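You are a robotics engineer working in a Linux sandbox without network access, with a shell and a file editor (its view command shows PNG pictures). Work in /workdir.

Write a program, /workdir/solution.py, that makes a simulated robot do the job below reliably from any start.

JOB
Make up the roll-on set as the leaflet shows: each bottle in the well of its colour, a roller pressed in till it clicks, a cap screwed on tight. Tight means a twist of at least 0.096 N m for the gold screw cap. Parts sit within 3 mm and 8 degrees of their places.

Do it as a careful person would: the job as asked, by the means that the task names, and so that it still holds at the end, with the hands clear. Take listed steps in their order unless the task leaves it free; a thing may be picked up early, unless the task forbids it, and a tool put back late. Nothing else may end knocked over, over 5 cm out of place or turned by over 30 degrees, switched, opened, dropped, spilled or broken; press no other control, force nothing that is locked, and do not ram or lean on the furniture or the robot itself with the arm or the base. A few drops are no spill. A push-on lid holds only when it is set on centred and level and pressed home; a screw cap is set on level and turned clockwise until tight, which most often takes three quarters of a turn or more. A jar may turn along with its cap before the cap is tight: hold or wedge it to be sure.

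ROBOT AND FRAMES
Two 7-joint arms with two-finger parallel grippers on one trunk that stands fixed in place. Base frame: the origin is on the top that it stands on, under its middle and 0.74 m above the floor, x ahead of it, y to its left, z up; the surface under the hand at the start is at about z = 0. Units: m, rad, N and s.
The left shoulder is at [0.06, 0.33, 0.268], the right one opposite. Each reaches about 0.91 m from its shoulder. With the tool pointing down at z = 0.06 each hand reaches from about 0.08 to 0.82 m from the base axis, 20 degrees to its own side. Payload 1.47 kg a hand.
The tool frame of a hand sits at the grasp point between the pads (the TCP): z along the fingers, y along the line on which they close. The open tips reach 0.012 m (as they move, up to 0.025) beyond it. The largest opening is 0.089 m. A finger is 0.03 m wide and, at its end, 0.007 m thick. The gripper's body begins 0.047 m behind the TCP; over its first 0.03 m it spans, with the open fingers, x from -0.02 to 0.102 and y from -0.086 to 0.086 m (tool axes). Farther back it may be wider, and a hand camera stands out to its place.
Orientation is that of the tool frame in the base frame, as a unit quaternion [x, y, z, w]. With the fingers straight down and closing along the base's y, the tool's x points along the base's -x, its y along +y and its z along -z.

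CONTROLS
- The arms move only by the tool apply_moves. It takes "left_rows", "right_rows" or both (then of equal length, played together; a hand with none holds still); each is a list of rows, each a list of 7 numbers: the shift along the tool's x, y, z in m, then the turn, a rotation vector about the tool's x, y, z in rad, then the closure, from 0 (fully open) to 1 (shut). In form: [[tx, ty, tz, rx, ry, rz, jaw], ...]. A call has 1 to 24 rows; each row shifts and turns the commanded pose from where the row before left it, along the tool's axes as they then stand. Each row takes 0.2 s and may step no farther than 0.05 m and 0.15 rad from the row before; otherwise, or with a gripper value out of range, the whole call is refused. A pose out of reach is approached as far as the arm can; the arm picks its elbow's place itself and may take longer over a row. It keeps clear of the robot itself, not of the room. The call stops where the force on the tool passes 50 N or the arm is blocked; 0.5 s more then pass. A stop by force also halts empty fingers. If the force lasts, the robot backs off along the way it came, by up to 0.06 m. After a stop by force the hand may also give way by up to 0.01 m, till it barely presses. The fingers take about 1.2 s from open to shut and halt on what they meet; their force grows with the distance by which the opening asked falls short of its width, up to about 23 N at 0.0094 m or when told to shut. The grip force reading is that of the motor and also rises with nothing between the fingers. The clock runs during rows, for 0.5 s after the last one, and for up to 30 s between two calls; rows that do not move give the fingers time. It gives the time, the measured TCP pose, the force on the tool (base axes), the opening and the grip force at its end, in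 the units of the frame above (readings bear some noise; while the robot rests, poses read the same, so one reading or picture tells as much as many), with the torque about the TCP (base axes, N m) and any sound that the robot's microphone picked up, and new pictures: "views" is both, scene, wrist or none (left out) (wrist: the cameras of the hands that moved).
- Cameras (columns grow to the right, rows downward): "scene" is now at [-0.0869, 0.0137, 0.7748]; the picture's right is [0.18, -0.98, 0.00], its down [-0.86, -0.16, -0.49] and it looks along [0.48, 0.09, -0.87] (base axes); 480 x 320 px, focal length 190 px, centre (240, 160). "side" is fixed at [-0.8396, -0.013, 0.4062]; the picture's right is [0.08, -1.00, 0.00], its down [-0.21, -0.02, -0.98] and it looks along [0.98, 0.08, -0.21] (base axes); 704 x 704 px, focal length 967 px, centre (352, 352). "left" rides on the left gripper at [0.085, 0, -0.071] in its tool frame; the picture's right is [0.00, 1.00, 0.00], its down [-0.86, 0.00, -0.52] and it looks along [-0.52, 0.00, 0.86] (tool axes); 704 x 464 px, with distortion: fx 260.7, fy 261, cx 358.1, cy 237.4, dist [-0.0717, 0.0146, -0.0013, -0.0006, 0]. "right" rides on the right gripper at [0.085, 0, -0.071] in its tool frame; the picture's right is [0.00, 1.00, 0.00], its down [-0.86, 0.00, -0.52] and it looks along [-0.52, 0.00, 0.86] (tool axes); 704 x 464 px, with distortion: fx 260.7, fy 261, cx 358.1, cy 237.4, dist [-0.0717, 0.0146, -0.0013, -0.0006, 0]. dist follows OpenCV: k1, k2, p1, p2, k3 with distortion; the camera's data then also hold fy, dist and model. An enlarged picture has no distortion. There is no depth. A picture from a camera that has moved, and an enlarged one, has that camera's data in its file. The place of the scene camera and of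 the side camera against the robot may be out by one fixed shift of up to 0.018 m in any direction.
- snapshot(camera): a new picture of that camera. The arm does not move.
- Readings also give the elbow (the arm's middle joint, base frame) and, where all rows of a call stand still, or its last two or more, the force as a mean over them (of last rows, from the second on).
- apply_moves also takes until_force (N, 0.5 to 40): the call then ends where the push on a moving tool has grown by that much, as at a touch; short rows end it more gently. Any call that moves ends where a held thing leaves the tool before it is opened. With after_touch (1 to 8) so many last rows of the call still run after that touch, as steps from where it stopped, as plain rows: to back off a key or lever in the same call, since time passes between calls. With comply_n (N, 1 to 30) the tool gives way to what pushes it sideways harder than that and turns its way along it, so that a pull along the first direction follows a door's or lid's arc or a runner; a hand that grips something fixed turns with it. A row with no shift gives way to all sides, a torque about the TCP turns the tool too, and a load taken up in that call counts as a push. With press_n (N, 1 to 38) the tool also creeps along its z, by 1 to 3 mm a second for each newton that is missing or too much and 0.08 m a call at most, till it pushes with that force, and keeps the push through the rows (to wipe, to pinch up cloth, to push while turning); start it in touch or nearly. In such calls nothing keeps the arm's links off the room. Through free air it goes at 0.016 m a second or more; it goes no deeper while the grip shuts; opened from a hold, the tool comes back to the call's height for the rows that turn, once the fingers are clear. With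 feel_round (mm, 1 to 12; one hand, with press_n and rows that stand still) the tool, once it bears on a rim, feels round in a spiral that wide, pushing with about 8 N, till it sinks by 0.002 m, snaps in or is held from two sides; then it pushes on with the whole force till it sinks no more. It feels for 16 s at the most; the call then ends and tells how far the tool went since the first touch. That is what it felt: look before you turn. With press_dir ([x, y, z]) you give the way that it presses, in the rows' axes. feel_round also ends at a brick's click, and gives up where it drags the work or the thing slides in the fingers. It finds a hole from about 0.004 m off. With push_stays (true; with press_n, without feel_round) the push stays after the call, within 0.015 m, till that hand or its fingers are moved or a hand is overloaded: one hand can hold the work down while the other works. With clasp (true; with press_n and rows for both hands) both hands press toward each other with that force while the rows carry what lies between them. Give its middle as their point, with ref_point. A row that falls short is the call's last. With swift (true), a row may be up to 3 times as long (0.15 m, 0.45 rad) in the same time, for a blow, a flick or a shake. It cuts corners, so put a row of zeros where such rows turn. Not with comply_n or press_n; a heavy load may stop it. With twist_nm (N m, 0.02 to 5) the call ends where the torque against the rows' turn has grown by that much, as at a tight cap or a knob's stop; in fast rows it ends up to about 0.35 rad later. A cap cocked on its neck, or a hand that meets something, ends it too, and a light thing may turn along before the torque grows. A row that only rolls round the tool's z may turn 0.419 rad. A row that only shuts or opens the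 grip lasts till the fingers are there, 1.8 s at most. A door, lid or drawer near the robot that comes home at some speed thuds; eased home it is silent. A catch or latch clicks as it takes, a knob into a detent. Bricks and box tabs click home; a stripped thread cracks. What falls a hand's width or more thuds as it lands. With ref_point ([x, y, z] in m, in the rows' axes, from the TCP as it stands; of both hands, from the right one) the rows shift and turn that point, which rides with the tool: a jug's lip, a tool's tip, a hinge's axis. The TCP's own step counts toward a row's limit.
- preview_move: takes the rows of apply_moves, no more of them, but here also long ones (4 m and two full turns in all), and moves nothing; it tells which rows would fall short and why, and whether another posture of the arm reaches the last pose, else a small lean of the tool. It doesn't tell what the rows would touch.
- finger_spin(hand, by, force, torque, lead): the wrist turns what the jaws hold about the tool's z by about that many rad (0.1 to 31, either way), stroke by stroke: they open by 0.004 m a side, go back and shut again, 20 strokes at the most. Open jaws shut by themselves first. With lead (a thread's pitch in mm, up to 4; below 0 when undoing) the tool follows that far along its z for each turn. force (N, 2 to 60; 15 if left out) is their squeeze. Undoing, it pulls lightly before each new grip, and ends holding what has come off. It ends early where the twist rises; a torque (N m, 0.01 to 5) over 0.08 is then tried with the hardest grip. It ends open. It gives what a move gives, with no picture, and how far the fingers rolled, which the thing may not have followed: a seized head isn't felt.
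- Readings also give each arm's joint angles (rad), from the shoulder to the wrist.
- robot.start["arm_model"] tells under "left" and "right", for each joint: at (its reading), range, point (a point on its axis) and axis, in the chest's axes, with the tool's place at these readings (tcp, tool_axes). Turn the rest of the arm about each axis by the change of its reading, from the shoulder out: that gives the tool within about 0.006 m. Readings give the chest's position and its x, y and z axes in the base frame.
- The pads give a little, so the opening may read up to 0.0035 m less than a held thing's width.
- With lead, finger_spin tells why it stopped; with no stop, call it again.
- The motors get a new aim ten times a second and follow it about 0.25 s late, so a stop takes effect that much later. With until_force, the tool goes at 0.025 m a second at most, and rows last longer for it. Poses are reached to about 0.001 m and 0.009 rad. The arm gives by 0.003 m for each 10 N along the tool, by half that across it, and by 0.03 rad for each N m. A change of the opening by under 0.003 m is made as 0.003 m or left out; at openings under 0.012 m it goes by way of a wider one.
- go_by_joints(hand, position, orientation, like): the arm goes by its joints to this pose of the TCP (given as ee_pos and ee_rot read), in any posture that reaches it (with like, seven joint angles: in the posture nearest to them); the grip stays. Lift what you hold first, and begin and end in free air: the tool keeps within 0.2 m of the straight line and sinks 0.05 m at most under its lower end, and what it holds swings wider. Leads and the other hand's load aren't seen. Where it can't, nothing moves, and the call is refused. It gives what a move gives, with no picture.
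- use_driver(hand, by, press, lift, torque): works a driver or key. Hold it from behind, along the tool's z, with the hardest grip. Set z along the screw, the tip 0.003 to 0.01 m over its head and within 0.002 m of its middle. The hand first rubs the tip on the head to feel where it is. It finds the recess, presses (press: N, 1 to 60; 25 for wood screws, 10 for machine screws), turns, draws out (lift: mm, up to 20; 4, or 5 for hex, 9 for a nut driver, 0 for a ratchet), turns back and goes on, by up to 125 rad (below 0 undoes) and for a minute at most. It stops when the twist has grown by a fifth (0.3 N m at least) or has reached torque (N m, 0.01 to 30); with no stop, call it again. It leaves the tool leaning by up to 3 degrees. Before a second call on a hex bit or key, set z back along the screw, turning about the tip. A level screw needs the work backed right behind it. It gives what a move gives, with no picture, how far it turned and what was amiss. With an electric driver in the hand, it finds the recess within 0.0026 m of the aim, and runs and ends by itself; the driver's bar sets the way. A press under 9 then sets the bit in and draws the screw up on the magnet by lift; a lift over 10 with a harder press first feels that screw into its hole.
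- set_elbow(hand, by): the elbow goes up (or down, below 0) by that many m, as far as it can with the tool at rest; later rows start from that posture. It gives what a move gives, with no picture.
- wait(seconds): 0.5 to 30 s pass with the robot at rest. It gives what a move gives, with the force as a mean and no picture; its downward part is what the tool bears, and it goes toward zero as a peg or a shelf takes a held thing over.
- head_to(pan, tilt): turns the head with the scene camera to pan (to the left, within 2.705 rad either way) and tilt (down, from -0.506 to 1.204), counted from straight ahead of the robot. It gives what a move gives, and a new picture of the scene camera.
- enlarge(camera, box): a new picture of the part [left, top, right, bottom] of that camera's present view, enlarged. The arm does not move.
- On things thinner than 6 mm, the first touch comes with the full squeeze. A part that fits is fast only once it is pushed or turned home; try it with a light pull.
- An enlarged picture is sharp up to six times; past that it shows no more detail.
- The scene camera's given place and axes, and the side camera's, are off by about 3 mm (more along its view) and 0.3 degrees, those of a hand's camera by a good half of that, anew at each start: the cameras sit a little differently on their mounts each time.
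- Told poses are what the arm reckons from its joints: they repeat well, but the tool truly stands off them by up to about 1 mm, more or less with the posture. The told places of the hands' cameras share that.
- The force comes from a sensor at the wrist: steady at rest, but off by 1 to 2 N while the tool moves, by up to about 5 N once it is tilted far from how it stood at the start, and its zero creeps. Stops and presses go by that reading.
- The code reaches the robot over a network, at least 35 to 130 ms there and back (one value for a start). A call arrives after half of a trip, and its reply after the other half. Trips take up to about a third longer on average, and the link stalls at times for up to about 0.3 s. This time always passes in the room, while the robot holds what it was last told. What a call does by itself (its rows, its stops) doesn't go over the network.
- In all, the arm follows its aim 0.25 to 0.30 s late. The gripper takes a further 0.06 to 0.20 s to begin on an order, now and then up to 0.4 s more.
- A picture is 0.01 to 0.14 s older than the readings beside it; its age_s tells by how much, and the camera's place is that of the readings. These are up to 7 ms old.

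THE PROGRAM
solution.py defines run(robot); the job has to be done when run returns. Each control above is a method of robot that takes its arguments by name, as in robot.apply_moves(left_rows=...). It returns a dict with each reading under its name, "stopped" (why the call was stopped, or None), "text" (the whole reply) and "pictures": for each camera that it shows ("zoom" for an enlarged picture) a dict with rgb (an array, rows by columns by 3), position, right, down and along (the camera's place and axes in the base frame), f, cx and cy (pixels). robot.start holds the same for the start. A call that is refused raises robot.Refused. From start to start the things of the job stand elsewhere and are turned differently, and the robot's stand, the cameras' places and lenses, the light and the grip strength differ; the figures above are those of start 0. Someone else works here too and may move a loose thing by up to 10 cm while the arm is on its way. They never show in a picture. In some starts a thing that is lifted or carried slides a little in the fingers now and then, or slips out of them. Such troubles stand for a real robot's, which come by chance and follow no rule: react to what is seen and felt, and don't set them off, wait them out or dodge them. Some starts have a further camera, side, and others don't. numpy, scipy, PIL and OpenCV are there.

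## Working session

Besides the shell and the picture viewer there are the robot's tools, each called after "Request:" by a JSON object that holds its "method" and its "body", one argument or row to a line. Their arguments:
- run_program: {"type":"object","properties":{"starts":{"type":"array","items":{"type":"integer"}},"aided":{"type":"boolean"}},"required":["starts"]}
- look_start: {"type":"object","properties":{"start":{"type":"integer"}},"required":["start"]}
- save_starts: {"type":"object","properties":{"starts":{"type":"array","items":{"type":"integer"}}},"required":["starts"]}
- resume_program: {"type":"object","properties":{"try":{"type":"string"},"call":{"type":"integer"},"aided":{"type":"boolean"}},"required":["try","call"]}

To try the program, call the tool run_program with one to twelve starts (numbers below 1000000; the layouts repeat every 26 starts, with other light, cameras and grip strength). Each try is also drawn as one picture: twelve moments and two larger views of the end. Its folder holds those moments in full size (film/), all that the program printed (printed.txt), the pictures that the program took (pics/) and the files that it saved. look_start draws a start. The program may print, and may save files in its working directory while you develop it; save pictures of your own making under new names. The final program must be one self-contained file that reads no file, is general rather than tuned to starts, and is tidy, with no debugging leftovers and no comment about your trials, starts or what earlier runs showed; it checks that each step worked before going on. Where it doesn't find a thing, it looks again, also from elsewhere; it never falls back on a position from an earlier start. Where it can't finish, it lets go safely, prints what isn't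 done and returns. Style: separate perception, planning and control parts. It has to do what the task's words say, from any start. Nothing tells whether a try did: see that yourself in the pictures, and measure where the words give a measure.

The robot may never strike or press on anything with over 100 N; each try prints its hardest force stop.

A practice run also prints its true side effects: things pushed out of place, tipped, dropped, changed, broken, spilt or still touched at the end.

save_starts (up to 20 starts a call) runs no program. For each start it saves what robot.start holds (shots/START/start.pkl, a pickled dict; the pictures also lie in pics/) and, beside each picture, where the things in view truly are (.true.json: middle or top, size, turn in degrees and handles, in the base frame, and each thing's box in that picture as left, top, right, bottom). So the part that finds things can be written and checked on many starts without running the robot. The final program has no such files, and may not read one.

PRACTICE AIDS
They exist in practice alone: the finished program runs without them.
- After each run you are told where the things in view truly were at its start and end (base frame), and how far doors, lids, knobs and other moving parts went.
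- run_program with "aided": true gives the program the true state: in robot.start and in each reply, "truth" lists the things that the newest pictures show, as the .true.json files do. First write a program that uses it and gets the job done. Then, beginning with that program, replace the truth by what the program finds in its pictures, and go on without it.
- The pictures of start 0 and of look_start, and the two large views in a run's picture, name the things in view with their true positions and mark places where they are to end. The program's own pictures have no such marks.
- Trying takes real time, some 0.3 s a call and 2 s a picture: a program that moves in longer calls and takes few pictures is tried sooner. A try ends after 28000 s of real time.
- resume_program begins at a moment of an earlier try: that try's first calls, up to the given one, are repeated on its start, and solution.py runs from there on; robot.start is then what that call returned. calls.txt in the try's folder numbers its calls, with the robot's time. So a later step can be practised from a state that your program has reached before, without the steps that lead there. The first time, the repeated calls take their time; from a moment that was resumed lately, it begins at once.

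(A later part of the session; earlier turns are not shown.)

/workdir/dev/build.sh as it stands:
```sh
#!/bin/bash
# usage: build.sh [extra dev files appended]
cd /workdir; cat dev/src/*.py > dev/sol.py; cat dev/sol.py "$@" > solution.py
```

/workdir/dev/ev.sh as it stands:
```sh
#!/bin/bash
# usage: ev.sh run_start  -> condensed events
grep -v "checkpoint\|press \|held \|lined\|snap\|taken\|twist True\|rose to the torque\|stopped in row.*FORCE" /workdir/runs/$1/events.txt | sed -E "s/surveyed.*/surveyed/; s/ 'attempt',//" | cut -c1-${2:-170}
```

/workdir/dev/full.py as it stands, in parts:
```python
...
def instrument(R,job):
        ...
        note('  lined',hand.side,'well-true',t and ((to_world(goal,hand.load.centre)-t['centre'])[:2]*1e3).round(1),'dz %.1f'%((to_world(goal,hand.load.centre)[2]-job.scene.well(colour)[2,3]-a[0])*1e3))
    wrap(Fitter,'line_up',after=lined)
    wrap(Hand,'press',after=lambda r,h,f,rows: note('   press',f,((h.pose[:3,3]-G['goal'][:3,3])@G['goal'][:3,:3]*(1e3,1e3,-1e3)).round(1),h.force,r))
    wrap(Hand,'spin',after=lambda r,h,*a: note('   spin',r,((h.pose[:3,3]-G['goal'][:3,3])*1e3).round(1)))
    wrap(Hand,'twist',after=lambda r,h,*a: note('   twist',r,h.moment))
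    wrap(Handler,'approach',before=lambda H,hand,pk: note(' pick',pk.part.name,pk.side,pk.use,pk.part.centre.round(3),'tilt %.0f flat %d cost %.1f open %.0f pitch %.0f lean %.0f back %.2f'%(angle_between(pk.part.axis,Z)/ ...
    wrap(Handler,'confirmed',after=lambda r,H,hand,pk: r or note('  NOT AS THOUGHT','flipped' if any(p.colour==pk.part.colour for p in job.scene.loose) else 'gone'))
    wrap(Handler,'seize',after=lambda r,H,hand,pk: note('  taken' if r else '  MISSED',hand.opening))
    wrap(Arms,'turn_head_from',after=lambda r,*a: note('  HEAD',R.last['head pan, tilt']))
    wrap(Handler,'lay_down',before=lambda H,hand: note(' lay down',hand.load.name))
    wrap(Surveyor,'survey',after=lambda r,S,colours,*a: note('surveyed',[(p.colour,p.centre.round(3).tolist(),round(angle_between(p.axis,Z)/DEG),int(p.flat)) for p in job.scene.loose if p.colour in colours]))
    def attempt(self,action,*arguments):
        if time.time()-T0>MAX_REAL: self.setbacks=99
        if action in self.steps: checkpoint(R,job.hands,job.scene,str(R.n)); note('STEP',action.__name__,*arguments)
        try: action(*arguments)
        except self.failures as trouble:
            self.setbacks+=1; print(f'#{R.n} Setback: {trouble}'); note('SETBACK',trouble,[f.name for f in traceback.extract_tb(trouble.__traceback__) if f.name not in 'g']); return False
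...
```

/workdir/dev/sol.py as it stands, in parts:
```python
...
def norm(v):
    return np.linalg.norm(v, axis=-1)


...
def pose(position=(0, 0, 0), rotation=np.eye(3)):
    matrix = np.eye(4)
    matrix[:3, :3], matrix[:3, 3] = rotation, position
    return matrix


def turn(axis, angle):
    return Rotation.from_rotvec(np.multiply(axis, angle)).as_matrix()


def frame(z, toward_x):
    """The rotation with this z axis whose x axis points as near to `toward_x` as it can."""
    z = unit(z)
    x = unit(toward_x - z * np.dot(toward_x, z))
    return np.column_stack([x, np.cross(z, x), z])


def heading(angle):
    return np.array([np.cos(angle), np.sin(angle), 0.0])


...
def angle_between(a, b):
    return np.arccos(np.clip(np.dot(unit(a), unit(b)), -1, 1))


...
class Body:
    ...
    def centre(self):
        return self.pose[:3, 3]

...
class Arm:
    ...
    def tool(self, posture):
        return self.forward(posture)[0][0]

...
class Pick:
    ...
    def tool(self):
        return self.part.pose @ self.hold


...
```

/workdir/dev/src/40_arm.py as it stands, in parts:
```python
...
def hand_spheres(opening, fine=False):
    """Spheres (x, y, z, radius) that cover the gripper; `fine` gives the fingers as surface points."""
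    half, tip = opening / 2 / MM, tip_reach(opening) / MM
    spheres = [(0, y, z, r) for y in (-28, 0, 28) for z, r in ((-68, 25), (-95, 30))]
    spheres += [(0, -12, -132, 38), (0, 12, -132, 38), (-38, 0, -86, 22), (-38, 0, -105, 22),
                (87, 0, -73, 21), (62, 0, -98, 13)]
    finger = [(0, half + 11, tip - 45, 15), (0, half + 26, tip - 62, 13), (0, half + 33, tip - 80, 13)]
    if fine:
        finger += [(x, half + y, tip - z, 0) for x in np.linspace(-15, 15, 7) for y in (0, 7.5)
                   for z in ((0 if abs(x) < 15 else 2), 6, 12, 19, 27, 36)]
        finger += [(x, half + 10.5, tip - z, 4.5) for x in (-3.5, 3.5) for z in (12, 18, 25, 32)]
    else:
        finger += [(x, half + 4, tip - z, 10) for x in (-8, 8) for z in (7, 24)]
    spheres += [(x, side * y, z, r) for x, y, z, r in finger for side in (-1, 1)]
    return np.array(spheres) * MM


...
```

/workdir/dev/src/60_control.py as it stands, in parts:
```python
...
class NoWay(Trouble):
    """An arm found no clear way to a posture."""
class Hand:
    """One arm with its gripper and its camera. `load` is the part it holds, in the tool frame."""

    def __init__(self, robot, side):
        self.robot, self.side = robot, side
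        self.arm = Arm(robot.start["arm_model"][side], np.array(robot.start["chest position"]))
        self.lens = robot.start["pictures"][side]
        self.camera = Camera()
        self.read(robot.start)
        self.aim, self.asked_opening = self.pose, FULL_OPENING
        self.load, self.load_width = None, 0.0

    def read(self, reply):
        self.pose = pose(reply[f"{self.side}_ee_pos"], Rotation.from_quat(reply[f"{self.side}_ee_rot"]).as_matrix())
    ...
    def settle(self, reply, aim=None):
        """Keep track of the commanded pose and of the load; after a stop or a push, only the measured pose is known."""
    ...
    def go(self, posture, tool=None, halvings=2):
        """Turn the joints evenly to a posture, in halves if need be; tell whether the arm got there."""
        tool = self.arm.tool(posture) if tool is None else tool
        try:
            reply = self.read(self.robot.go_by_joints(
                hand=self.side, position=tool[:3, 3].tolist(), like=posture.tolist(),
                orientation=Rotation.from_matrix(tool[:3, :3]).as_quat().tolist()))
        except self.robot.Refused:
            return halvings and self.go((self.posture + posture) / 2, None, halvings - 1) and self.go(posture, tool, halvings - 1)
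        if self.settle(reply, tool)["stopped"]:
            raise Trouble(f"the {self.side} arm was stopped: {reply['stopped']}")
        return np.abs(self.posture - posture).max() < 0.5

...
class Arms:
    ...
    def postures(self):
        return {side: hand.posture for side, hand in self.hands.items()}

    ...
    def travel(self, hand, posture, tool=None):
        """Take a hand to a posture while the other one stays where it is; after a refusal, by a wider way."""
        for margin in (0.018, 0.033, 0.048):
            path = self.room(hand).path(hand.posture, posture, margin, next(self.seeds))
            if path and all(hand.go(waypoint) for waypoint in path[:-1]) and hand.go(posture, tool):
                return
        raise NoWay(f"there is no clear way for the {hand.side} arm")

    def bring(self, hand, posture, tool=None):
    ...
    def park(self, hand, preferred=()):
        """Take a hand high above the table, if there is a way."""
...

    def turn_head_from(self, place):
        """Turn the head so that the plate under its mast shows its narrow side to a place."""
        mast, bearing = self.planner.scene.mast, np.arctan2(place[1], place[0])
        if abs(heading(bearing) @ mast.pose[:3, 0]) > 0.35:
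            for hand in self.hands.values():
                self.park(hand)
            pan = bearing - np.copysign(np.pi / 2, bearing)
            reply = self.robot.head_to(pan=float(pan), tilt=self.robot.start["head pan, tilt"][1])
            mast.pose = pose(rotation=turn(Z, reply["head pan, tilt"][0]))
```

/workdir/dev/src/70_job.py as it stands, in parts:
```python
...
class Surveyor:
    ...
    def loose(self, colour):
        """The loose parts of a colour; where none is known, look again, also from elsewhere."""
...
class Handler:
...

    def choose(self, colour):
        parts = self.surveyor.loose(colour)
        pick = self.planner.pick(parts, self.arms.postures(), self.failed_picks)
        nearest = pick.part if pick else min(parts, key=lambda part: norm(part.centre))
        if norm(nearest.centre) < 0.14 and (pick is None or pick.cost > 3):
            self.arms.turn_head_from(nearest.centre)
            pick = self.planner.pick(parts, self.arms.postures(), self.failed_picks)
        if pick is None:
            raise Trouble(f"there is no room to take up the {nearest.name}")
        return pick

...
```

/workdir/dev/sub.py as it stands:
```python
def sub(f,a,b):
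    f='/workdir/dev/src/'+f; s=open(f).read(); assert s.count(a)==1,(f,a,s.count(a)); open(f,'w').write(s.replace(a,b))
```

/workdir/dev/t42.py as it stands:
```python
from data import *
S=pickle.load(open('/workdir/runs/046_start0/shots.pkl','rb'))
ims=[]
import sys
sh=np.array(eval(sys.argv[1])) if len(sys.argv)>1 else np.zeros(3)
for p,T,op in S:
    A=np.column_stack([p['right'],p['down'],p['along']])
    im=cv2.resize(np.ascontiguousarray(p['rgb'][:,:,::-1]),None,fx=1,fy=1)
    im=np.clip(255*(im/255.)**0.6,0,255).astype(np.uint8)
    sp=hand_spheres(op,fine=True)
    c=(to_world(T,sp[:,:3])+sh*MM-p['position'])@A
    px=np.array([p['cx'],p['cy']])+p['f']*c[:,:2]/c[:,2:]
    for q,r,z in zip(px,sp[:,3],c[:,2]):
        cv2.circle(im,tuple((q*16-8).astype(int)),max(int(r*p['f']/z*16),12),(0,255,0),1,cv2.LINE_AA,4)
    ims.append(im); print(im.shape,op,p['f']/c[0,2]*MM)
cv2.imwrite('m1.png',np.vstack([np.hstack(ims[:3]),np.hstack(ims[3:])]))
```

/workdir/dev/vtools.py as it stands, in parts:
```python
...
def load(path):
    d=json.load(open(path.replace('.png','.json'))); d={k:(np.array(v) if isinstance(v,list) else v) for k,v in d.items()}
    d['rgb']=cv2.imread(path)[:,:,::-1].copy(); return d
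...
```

View /workdir/dev/m1.png

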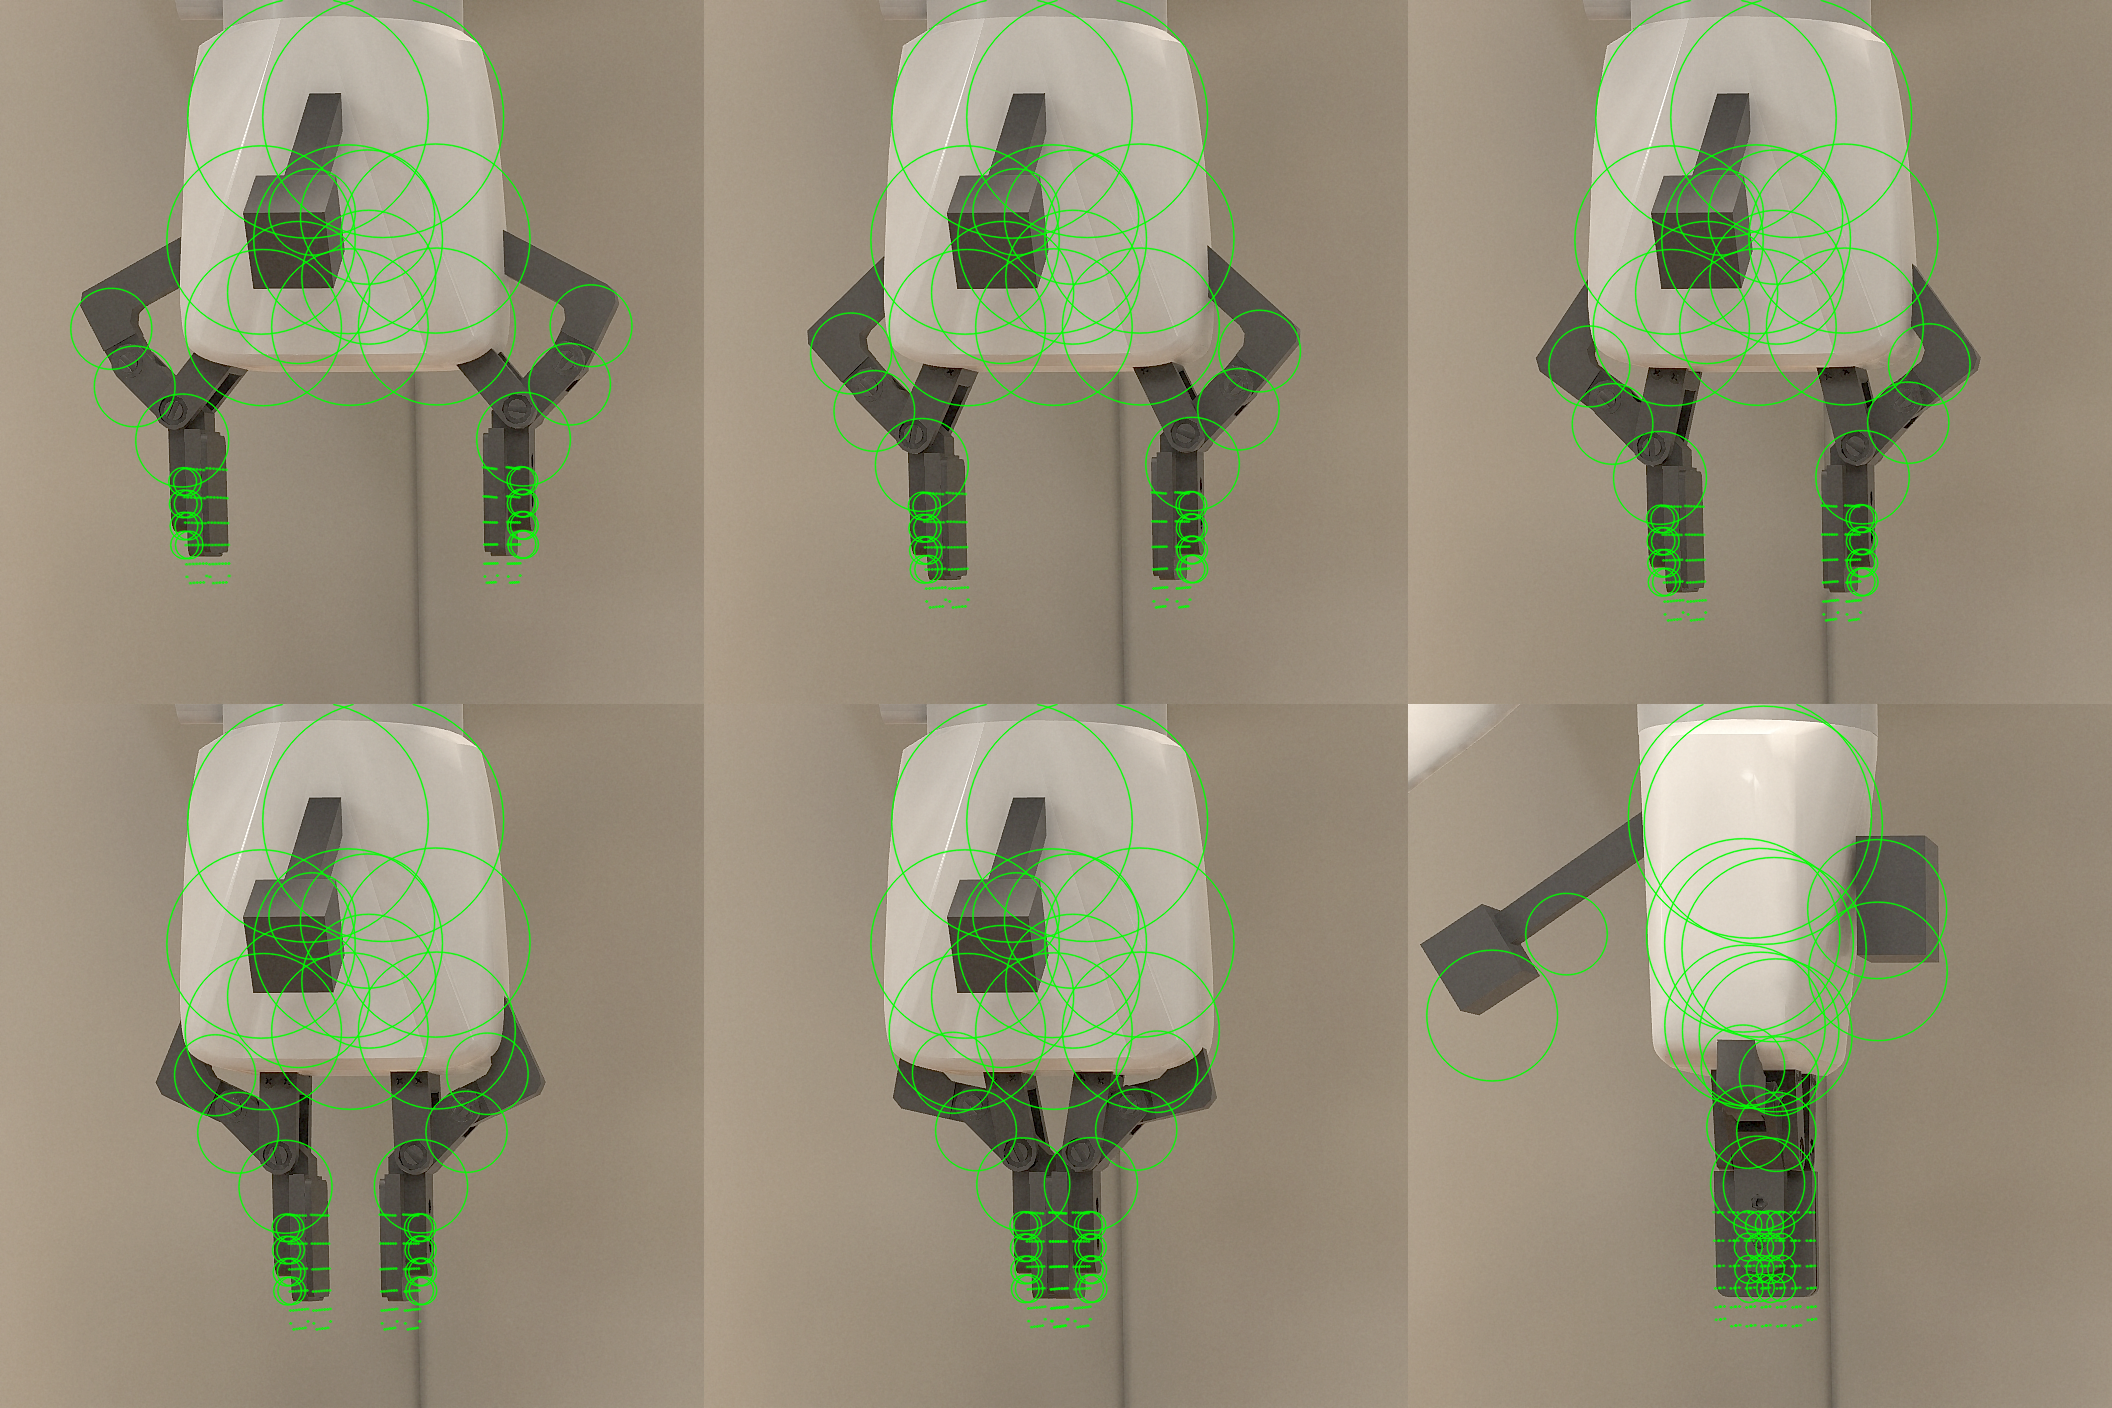

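```bash
cd /workdir/dev; export OMP_NUM_THREADS=1 OPENBLAS_NUM_THREADS=1; cp -r src src_ctx9a; python - <<'E'
from sub import sub
sub('40_arm.py','''                (87, 0, -73, 21), (62, 0, -98, 13)]
    finger = [(0, half + 11, tip - 45, 15), (0, half + 26, tip - 62, 13), (0, half + 33, tip - 80, 13)]
''','''                (89, 0, -79, 22), (62, 0, -100, 13)]
    joint, knuckle = np.array([0, half + 11, tip - 45, 15]), np.array([0, half + 43 - half ** 2 / 200, tip - 65 - 0.36 * half, 11])
    finger = [joint, (joint + knuckle) / 2, knuckle]
''')
E
./build.sh; python t42.py "(0,0,9)"
```

```text
(704, 704, 3) 0.0888 3.143008702432288
(704, 704, 3) 0.066 3.143008702432288
(704, 704, 3) 0.0439 3.143008702432288
(704, 704, 3) 0.0221 3.143008702432288
(704, 704, 3) 0.0 3.143008702432288
(704, 704, 3) 0.0 3.2131693143216444
```

View /workdir/dev/m1.png

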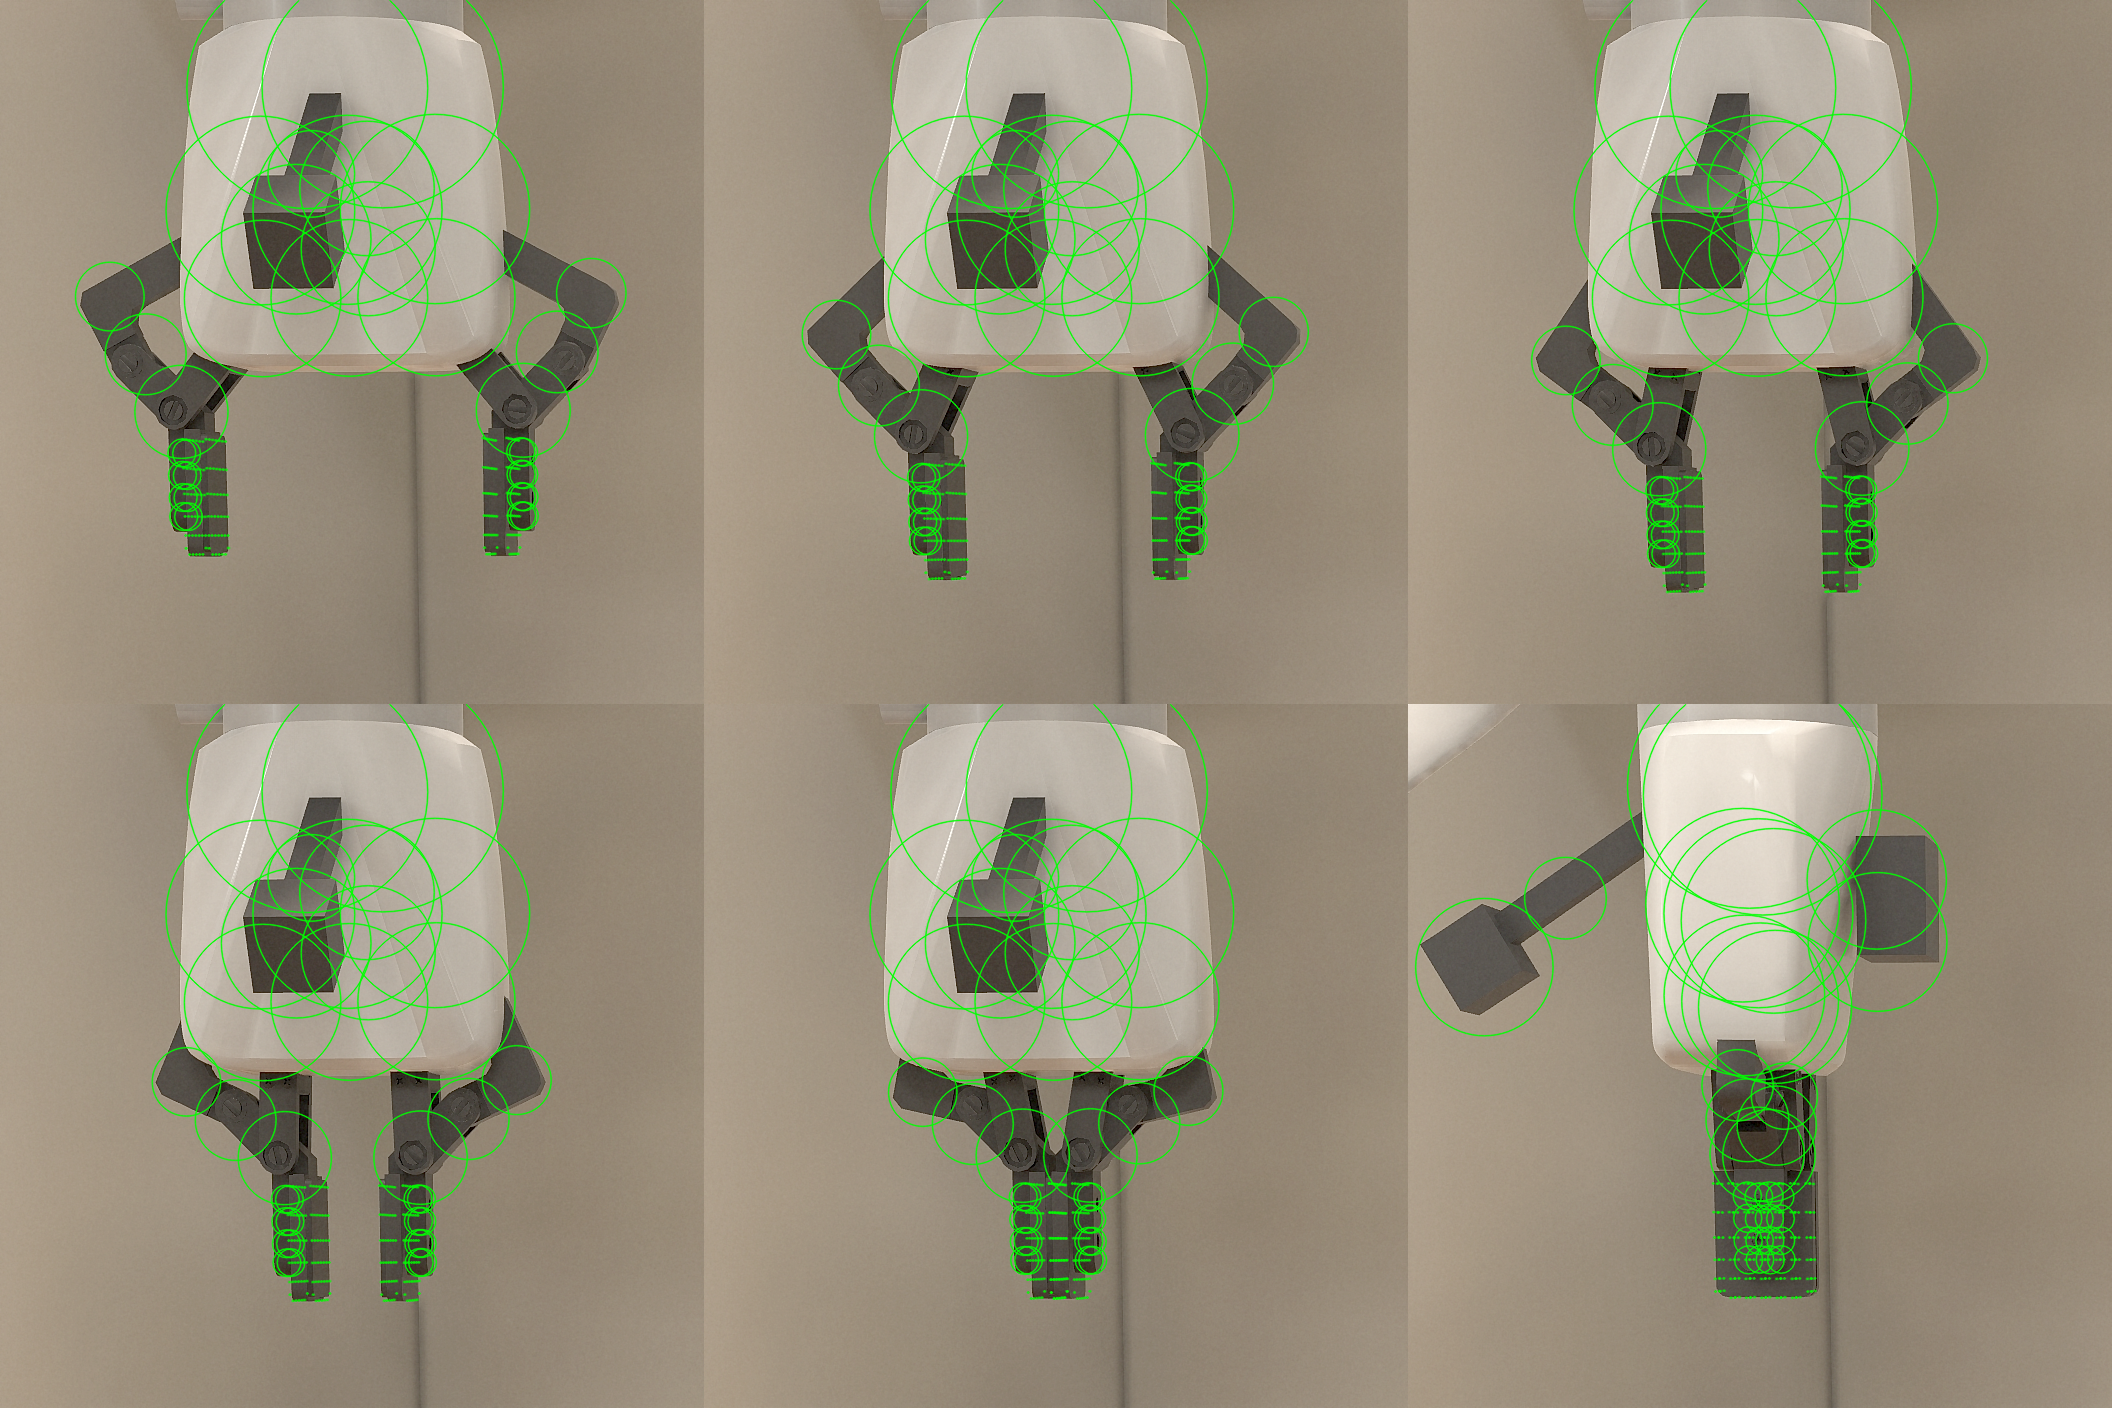

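```bash
cd /workdir/dev; export OMP_NUM_THREADS=1 OPENBLAS_NUM_THREADS=1; python - <<'E'
from sub import sub
sub('40_arm.py','''    spheres += [(0, -12, -132, 38), (0, 12, -132, 38),''','''    spheres += [(x, y, -58, 13) for x in (-10, 10) for y in (-38, 38)]
    spheres += [(0, -12, -132, 38), (0, 12, -132, 38),''')
E
./build.sh; cat t37.py; ./ev.sh 039_start63 200 | grep -n -B3 -A2 -i "missed" | head -50; cat t24.py
```

```text
from data import *
import re,ast
d='/workdir/runs/'+sys.argv[1]; lo,hi=int(sys.argv[2]),int(sys.argv[3]); thr=float(sys.argv[4])
ck=sorted(glob.glob(d+'/ckpt_*.pkl'),key=lambda f:int(f.split('_')[-1][:-4])); st=pickle.load(open(ck[0],'rb'))
A={s:Arm(st['start']['arm_model'][s],np.array(st['start']['chest position'])) for s in OTHER}
L=Body('leaflet',LEAFLET,st['leaflet']); prev={}
for l in open(d+'/trace.txt'):
    w=l.split(); n=int(w[0]); s=w[3]; r=l.split('->')[1]; g=re.findall(r'\[[^\]]*\]',r); q=np.array(ast.literal_eval(g[1])); op=float(r.split(']')[3].split()[0])
    qs=np.linspace(prev.get(s,q),q,25); prev[s]=q
    if not lo<=n<=hi: continue
    T,links=A[s].forward(qs); H=hand_spheres(op,True); c=placed(T,H)
    dh=L.distance(c)-H[:,3]; dl=L.distance(links)-Arm.LINK_RADII
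    if min(dh.min(),dl.min())<thr*MM: print(n,w[2],s,'hand %.1f'%(dh.min()*1e3),(H[dh.min(0).argmin()]*1e3).round(),'at',dh.min(1).argmin(),'links %.1f'%(dl.min()*1e3),dl.min(0).argmin())
24-#257 t400 r622   refused go_by_joints it found no way there; nothing moved
25-#272 t425 r667 STEP press_roller purple
26-#272 t425 r667  pick pale roller right pass [0.42  0.09  0.009] tilt 100 flat 1 cost 2.9 open 22 pitch 90 lean 18 back 0.08 
27:#280 t436 r681   MISSED 0.0221
28:#280 t436 r681 SETBACK the right hand missed the pale roller ['attempt', 'press_roller', 'set_in', 'fetch', 'take_up']
29-#311 t461 r735 surveyed
30-#311 t461 r735 STEP press_roller purple
31-#311 t461 r735  pick pale roller left pass [0.42  0.09  0.009] tilt 100 flat 1 cost 3.0 open 22 pitch 90 lean 18 back 0.08 
32:#319 t482 r754   MISSED 0.0221
33:#319 t482 r754 SETBACK the left hand missed the pale roller ['attempt', 'press_roller', 'set_in', 'fetch', 'take_up']
34-#349 t507 r798 surveyed
35-#349 t507 r798 STEP press_roller purple
36-#349 t507 r798  pick pale roller left pass [0.42  0.09  0.009] tilt 100 flat 1 cost 6.0 open 22 pitch 90 lean 18 back 0.08 
37:#357 t527 r817   MISSED 0.0221
38:#357 t527 r817 SETBACK the left hand missed the pale roller ['attempt', 'press_roller', 'set_in', 'fetch', 'take_up']
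39-#388 t552 r870 surveyed
40-#388 t552 r870 STEP press_roller purple
41-#388 t552 r870  pick pale roller right pass [0.42  0.09  0.009] tilt 100 flat 1 cost 6.0 open 22 pitch 90 lean 18 back 0.08 
42-#422 t613 r963 STEP screw_cap red
43-#422 t613 r963  pick gold cap left pass [0.569 0.345 0.022] tilt 90 flat 1 cost 1.4 open 38 pitch 90 lean 0 back 0.08 
44:#430 t626 r977   MISSED 0.0381
45:#430 t626 r977 SETBACK the left hand missed the gold cap ['attempt', 'screw_cap', 'set_in', 'fetch', 'take_up']
46-#456 t650 r1019 surveyed
47-#456 t650 r1019 STEP screw_cap red
from data import *
import time,multiprocessing
W=pickle.load(open('worlds.pkl','rb'))
def world(n):
    w=W[n]; st=pickle.load(open(f'/workdir/shots/{n}/start.pkl','rb'))
    arms={s:Arm(st['arm_model'][s],np.array(st['chest position'])) for s in OTHER}
    sc=Scene(arms.values(),w['pan']); sc.board,sc.wells=w['board'],w['wells']; sc.leaflet=Body('leaflet',LEAFLET,w['leaflet'])
    sc.loose=[Part(*p) for p in w['parts']]
    return sc,Planner(arms,sc)
def one(n):
    sc,P=world(n); out=[]; parks={s:list(P.parks(s)) for s in OTHER}; post={s:parks[s][0] for s in OTHER}; line='%2d parks %s '%(n,[len(p) for p in parks.values()]); tm=0
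    for col in list(OIL_COLOURS)+['pale']*4+['gold']*4:
        parts=[p for p in sc.loose if p.colour==col]
        if not parts: continue
        t0=time.time(); pk=P.pick(parts,post); tm=max(tm,time.time()-t0)
        if pk is None: out.append('   NONE %s %s'%(col,[(p.centre.round(3).tolist(),round(angle_between(p.axis,Z)/DEG)) for p in parts])); sc.loose.remove(parts[0]); continue
        g=pk; pitch=angle_between(g.hold[:3,2],-Z)/DEG; load=Part(col,inverse(g.hold))
        line+=' %s%s%.1f'%(pk.side[0],{PUSH:'U'}.get(g.use,g.use[0].upper())+('+' if pk.back>HOVER else ''),pk.cost)
        if (g.use==SHIFT and pk.cost>5.3) or g.use!=SHIFT and pk.cost>4: out.append('   z%.0f e%.0f %s %s at %s tilt %.0f pitch %.0f lean %.0f width %.0f open %.0f cost %.1f x%+.0f %s'%(to_world(pk.tool,fingers(0).corners)[:,2].min()*1e3,abs(pk.tool[:3,0]@unit(pk.shove)),g.use,col,pk.part.centre.round(3),angle_between(pk.part.axis,Z)/DEG,pitch,angle_between(pk.tool[:3,2],-Z)/DEG,g.width*1e3,pk.opening*1e3,pk.cost,load.axis[0],pk.shove.round(3)[:2] if pk.use in (PUSH,ROLL) else ''))
        if g.use==PASS and 0:
            t0=time.time(); m=next(P.meetings_for(pk.side,load,{**post,pk.side:pk.posture}),None); m=m and m[1:]; tm=max(tm,time.time()-t0)
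            if m is None: out.append('   NO MEETING %s %s pitch %.0f x %+.1f'%(col,pk.side,pitch,load.axis[0]))
            elif len(sys.argv)>1: out.append('   meet %s %s %s %s'%(pk.side,P.arms[pk.side].tool(m[0])[:3,3].round(2),m[0].round(1),m[1].round(1)))
        sc.loose.remove(pk.part)
        if col in OIL_COLOURS: sc.stacks[col]=1
    return [line+' t%.1f'%tm]+out
if __name__=='__main__':
    for out in multiprocessing.Pool(2).imap(one,[int(a) for a in sys.argv[1:]] or range(26)): print('\n'.join(out))
```

```bash
cd /workdir/dev; export OMP_NUM_THREADS=1 OPENBLAS_NUM_THREADS=1; python t37.py 039_start63 272 400 12; time python t24.py
```

```text
277 apply_moves right hand 8.7 [  0.  53. -44.  11.] at 24 links 69.5 9
278 apply_moves right hand -1.1 [  0.  53. -44.  11.] at 24 links 59.9 9
279 apply_moves right hand -2.9 [  0.  53. -44.  11.] at 24 links 58.1 9
280 apply_moves right hand -2.9 [  0.  53. -44.  11.] at 0 links 58.1 9
316 apply_moves left hand 10.4 [  0.  53. -44.  11.] at 24 links 71.2 9
317 apply_moves left hand -1.3 [  0.  53. -44.  11.] at 24 links 59.3 9
318 apply_moves left hand -1.8 [  0.  53. -44.  11.] at 24 links 59.0 9
319 apply_moves left hand -1.8 [  0.  53. -44.  11.] at 0 links 59.0 9
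354 apply_moves left hand 9.8 [  0.  53. -44.  11.] at 24 links 70.6 9
355 apply_moves left hand -3.1 [  0.  53. -44.  11.] at 24 links 57.7 9
356 apply_moves left hand -3.1 [  0.  53. -44.  11.] at 0 links 57.6 9
357 apply_moves left hand -3.0 [  0.  53. -44.  11.] at 0 links 57.6 9
392 apply_moves right hand 8.7 [  0.  53. -44.  11.] at 24 links 69.7 9
393 apply_moves right hand -5.0 [  0.  53. -44.  11.] at 24 links 55.9 9
394 apply_moves right hand -0.9 [  0.  48. -42.  11.] at 0 links 55.9 9
395 apply_moves right hand -0.9 [  0.  48. -42.  11.] at 0 links 55.9 9
 0 parks [7, 2]  rP1.7 rF0.3 lF0.4 rP1.5 lP1.7 lP1.9 lS5.6 lU8.4 lP1.3 lP1.4 lP1.5 rP+2.2 t8.8
   z2 e0 shift pale at [0.394 0.31  0.007] tilt 83 pitch 75 lean 8 width 18 open 30 cost 5.6 x-1 
   z5 e0 push pale at [ 0.168 -0.157  0.009] tilt 100 pitch 101 lean 20 width 0 open 0 cost 8.4 x-0 [-0.039 -0.039]
 1 parks [7, 2]  rF0.2 rF0.2 lF0.3 lF0.3 lP1.4 rS4.7 rS5.7 lU8.0 lP1.4 lP1.8 rP3.5 rS5.6 t3.5
   z3 e0 shift pale at [ 0.112 -0.215  0.009] tilt 101 pitch 75 lean 26 width 18 open 30 cost 5.7 x+1 
   z18 e0 push pale at [0.448 0.258 0.018] tilt 100 pitch 116 lean 20 width 0 open 0 cost 8.0 x+1 [ 0.048 -0.028]
   z16 e0 shift gold at [ 0.166 -0.034  0.022] tilt 90 pitch 90 lean 15 width 26 open 38 cost 5.6 x-1 
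 2 parks [7, 2]  rF0.4 lS5.6 lF0.3 rF0.3 lP1.5 lP1.7 lP1.7 lS5.3 rP1.4 lP1.8 rP3.4 rS5.4 t3.0
   z5 e0 shift green at [0.113 0.078 0.014] tilt 90 pitch 75 lean 15 width 28 open 40 cost 5.6 x-1 
   z14 e0 shift pale at [0.531 0.35  0.018] tilt 100 pitch 105 lean 5 width 18 open 30 cost 5.3 x+1 
   z6 e0 shift gold at [ 0.284 -0.155  0.013] tilt 90 pitch 90 lean 0 width 32 open 44 cost 5.4 x+0 
 3 parks [7, 2]  rF0.2 rF0.4 lP2.0 rP1.7 rP2.5 rP3.0 rS4.6 lR8.5 lP1.2 lP1.6 lP3.1 rS5.7 t3.6
   z29 e1 roll pale at [0.512 0.321 0.018] tilt 101 pitch 101 lean 0 width 0 open 0 cost 8.5 x-0 [ 0.021 -0.021]
   z12 e0 shift gold at [ 0.076 -0.061  0.022] tilt 90 pitch 75 lean 15 width 26 open 38 cost 5.7 x+1 
 4 parks [7, 2]  rF0.2 rF0.2 lP1.4 lF0.3 rP1.3 lP1.6 lP2.4 rP3.1 lP1.7 lP1.9 lP2.3 lP2.4 t0.9
 5 parks [7, 4]  rP1.3 lP+4.4 lF0.3 lP1.3 lP2.0 lP3.6 lS5.5 rU7.2 lP1.2 lP1.4 lP1.7 rP3.6 t7.6
   z2 e0 pass green at [0.111 0.014 0.014] tilt 90 pitch 105 lean 15 width 28 open 35 cost 4.4 x-1 
   z4 e0 shift pale at [ 0.329 -0.067  0.011] tilt 67 pitch 60 lean 8 width 18 open 30 cost 5.5 x-1 
   z14 e0 push pale at [ 0.109 -0.107  0.018] tilt 101 pitch 94 lean 20 width 0 open 0 cost 7.2 x-0 [-0.022  0.039]
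 6 parks [7, 2]  lP1.3 rF0.4 lP1.3 rP1.5 lF0.4 lP1.4 lP2.7 rP4.5 lF0.4 lP1.3 lP1.5 lS5.0 t2.0
   z4 e0 pass pale at [ 0.082 -0.184  0.009] tilt 101 pitch 90 lean 18 width 11 open 22 cost 4.5 x-1 
 7 parks [7, 2]  rF0.2 lP4.6 lP1.8 rP1.4 lP1.4 lP1.5 lP1.7 rP2.0 lP1.4 lP1.4 lP1.4 rP+2.3 t0.3
   z1 e0 pass green at [0.08  0.067 0.014] tilt 90 pitch 120 lean 30 width 28 open 40 cost 4.6 x-1 
 8 parks [7, 4]  lP1.3 lP1.6 lP1.3 lF0.5 lP1.4 lP1.5 lP1.5 lP3.0 lP1.3 lP1.5 lP1.8 rS4.7 t1.9
 9 parks [7, 2]  rF0.3 rP3.8 lS5.1 lP1.3 rP1.4 lP1.6 rP2.6 lS5.2 lP1.6 lP2.6 rS4.5 rS6.8 t2.1
   z14 e0 shift gold at [ 0.101 -0.029  0.022] tilt 90 pitch 90 lean 45 width 32 open 44 cost 6.8 x+0 
10 parks [7, 2]  rP2.2 rP1.9 lF0.2 lF0.2 lP1.6 lP1.7 lP2.5 lP3.5 lP1.4 lP1.9 lP2.6 rS5.0 t0.9
11 parks [7, 2]  lF0.3 rF0.2 rP1.8 rS6.1 lF0.4 lP1.6 lP1.8 lU10.0 lP1.3 lP1.4 lP4.2 lS5.0 t5.8
   z21 e0 shift purple at [0.523 0.16  0.033] tilt 59 pitch 60 lean 38 width 28 open 35 cost 6.1 x-1 
   z5 e1 push pale at [0.419 0.089 0.009] tilt 100 pitch 100 lean 0 width 0 open 0 cost 10.0 x-1 [-0.039 -0.039]
   z16 e0 pass gold at [ 0.104 -0.047  0.022] tilt 90 pitch 90 lean 15 width 26 open 30 cost 4.2 x-1 
12 parks [7, 4]  rF0.3 lP1.7 lP2.0 rP1.3 lP1.5 lP1.9 lP2.5 rU7.6 lP1.3 lP1.5 rP3.7 rS5.3 t4.7
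   z18 e0 push pale at [ 0.22  -0.033  0.018] tilt 101 pitch 103 lean 20 width 0 open 0 cost 7.6 x+0 [-0.04   0.069]
13 parks [7, 2]  lP2.0 rF0.3 lP1.5 lF0.2 rP1.8 lP1.9 lP3.6 rR8.5 rP1.3 rP2.4 lP2.5 lP3.3 t7.4
   z29 e1 roll pale at [0.197 0.009 0.018] tilt 100 pitch 100 lean 0 width 0 open 0 cost 8.5 x-0 [0.03 0.  ]
14 parks [7, 2]  lP1.6 rF0.2 lF0.3 lF0.3 rP1.5 rP2.0 rP4.1 lS4.5 lP1.3 lP2.2 rP3.6 lS4.9 t3.0
   z13 e0 pass pale at [ 0.11  -0.087  0.018] tilt 101 pitch 90 lean 18 width 11 open 22 cost 4.1 x-1 
15 parks [7, 4]  rS4.3 lS+6.8 lP1.7 rS4.4 lP1.9 lP1.9 rP2.9 lU10.8 lP1.2 lP1.9 rP2.2 rS6.5 t9.2
   z4 e0 shift green at [0.131 0.012 0.014] tilt 90 pitch 60 lean 30 width 28 open 40 cost 6.8 x-1 
   z5 e1 push pale at [ 0.341 -0.065  0.009] tilt 100 pitch 100 lean 0 width 0 open 0 cost 10.8 x-1 [-0.049 -0.049]
   z7 e0 shift gold at [ 0.054 -0.2    0.016] tilt 180 pitch 165 lean 15 width 26 open 38 cost 6.5 x+0 
16 parks [7, 2]  lP1.7 lF0.5 lP1.7 rP1.6 rP1.3 rP1.3 lP1.4 lP3.0 lP1.4 lP2.0 lP2.5 t1.0
   NONE gold [([0.058, 0.018, 0.013], 90)]
17 parks [7, 2]  rF0.2 lP2.4 lP2.0 lF1.0 lP1.5 lP1.7 lP2.9 rP3.7 lP1.6 lP2.1 lP2.9 rS6.3 t0.7
   z14 e0 shift gold at [ 0.092 -0.047  0.022] tilt 90 pitch 90 lean 30 width 32 open 44 cost 6.3 x+0 
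18 parks [7, 2]  rP1.3 rP2.8 lF0.3 lP1.4 rP1.3 rP1.7 rP2.8 lS4.5 lP1.3 rP1.8 lP2.0 rP3.4 t0.6
19 parks [7, 4]  rF0.3 rF0.3 lP1.8 lP1.3 lP1.3 lP1.6 lP2.0 rS5.3 lP1.3 rP1.6 lP1.8 lS4.4 t1.7
20 parks [7, 4]  lS6.4 lS+5.4 lF0.2 rF0.3 rF0.5 lP1.3 lP1.4 rU+8.0 lP1.2 rP1.7 rP3.7 rU9.2 t6.4
   z2 e0 shift red at [ 0.294 -0.167  0.014] tilt 90 pitch 90 lean 0 width 66 open 78 cost 6.4 x+0 
   z33 e0 shift green at [ 0.122 -0.187  0.042] tilt 0 pitch 15 lean 15 width 28 open 40 cost 5.4 x-0 
   z5 e0 push pale at [ 0.075 -0.027  0.009] tilt 100 pitch 87 lean 35 width 0 open 0 cost 8.0 x-0 [0.04  0.069]
   z16 e1 push gold at [ 0.107 -0.252  0.022] tilt 90 pitch 100 lean 35 width 0 open 0 cost 9.2 x-1 [-0.069  0.04 ]
21 parks [7, 2]  rF0.2 lP+3.3 lF0.3 rP2.0 lP1.6 lP1.9 lU9.3 rR10.2 lP1.5 lP1.5 lF+2.2 lP2.6 t9.6
   z5 e0 push pale at [ 0.319 -0.012  0.009] tilt 100 pitch 119 lean 20 width 0 open 0 cost 9.3 x+1 [-0.013 -0.022]
   z22 e1 roll pale at [0.4   0.009 0.011] tilt 70 pitch 70 lean 0 width 0 open 0 cost 10.2 x+0 [-0.021  0.021]
22 parks [7, 2]  rP1.9 rP2.0 lP1.8 rP1.8 rP1.4 lP1.9 lS4.8 lS4.8 lP1.7 lP1.9 lP3.3 lS4.6 t1.8
23 parks [7, 2]  rP1.7 rP2.5 lP1.7 lF0.3 lP1.4 lP1.8 lP1.8 lP1.7 rP1.9 lP2.0 rS+5.2 t1.7
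24 parks [7, 2]  rP1.6 rP+4.8 lP1.7 rF0.5 lP1.3 rP1.9 lP2.1 lP1.3 lP1.3 lP1.8 rP2.4 t1.7
   z5 e0 pass green at [ 0.048 -0.222  0.014] tilt 90 pitch 105 lean 15 width 28 open 40 cost 4.8 x-1 
25 parks [7, 2]  rP1.3 lF0.3 lF0.3 lP1.3 lP1.4 lP1.5 lP2.3 lS5.3 lP1.5 lS4.4 rP2.4 lS5.2 t3.8
real	1m29.018s
user	2m46.386s
sys	0m2.667s
```

```bash
cd /workdir/dev; export OMP_NUM_THREADS=1 OPENBLAS_NUM_THREADS=1; python - <<'E'
from sub import sub
sub('60_control.py','''    """One arm with its gripper and its camera. `load` is the part it holds, in the tool frame."""
''','''    """One arm with its gripper and its camera.

    `load` is the part it holds, in the tool frame, and `trail` lists the postures that it has left on its way.
    """
''')
sub('60_control.py','''        self.load, self.load_width = None, 0.0

''','''        self.load, self.load_width, self.trail = None, 0.0, []

''')
sub('60_control.py','''        tool = self.arm.tool(posture) if tool is None else tool
        try:''','''        start, tool = self.posture, self.arm.tool(posture) if tool is None else tool
        try:''')
sub('60_control.py','''        if self.settle(reply, tool)["stopped"]:''','''        self.trail.append(start)
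        if self.settle(reply, tool)["stopped"]:''')
sub('60_control.py','''        """Take a hand to a posture while the other one stays where it is; after a refusal, by a wider way."""
''','''        """Take a hand to a posture while the other one stays where it is.

        After a refusal it tries a wider way; if it does not get there, it goes back the way it came.
        """
        hand.trail = []
''')
sub('60_control.py','''                return
        raise NoWay(''','''                return
        for waypoint in hand.trail[::-1]:
            hand.go(waypoint)
        raise NoWay(''')
sub('60_control.py','''    def turn_head_from(self, place):
        """Turn the head so that the plate under its mast shows its narrow side to a place."""
        mast, bearing = self.planner.scene.mast, np.arctan2(place[1], place[0])
        if abs(heading(bearing) @ mast.pose[:3, 0]) > 0.35:
            for hand in self.hands.values():
                self.park(hand)
            pan = bearing - np.copysign(np.pi / 2, bearing)
            reply = self.robot.head_to(pan=float(pan), tilt=self.robot.start["head pan, tilt"][1])
            mast.pose = pose(rotation=turn(Z, reply["head pan, tilt"][0]))
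''','''    def turn_head(self, pan):
        """Turn the head, and its mast with it, unless it is about there; tell whether it was turned."""
        mast = self.planner.scene.mast
        if angle_between(heading(pan), mast.pose[:3, 0]) < 0.36:
            return False
        for hand in self.hands.values():
            self.park(hand)
        reply = self.robot.head_to(pan=float(pan), tilt=self.robot.start["head pan, tilt"][1])
        mast.pose = pose(rotation=turn(Z, reply["head pan, tilt"][0]))
        return True
''')
sub('70_job.py','''    def choose(self, colour):
        parts = self.surveyor.loose(colour)
        pick = self.planner.pick(parts, self.arms.postures(), self.failed_picks)
        nearest = pick.part if pick else min(parts, key=lambda part: norm(part.centre))
        if norm(nearest.centre) < 0.14 and (pick is None or pick.cost > 3):
            self.arms.turn_head_from(nearest.centre)
            pick = self.planner.pick(parts, self.arms.postures(), self.failed_picks)
''','''    def choose(self, colour):
        """The best pick. The head looks ahead, unless the plate under its mast has to make room for a part close by."""
        parts = self.surveyor.loose(colour)
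        pick = self.planner.pick(parts, self.arms.postures(), self.failed_picks)
        nearest = pick.part if pick else min(parts, key=lambda part: norm(part.centre))
        close_by, easy = norm(nearest.centre) < 0.14, pick is not None and pick.cost < 3
        bearing = np.arctan2(nearest.centre[1], nearest.centre[0])
        if not (close_by and easy) and self.arms.turn_head(bearing - np.copysign(np.pi / 2, bearing) if close_by else 0):
            pick = self.planner.pick(parts, self.arms.postures(), self.failed_picks)
''')
E
sed -i "s/wrap(Arms,'turn_head_from',after=lambda r,\*a: note(/wrap(Arms,'turn_head',after=lambda r,*a: r and note(/" full.py; grep -n turn_head full.py; sed -i 's/^RESUMES=.*/RESUMES={}/' full.py
python - <<'E'
import pickle,glob
print([round(pickle.load(open(f,'rb'))['head pan, tilt'][0],2) for f in sorted(glob.glob('/workdir/shots/*/start.pkl'))])
E
```

```text
39:    wrap(Arms,'turn_head',after=lambda r,*a: r and note('  HEAD',R.last['head pan, tilt']))
[0.19, 0.04, 0.21, 0.39, -0.1, 0.12, -0.08, 0.04, 0.27, -0.04, 0.36, 0.47, 0.11, -0.05, 0.2, 0.11, 0.18, 0.14, 0.25, 0.07, 0.1, -0.0, -0.01, 0.28, 0.2, 0.13]
```

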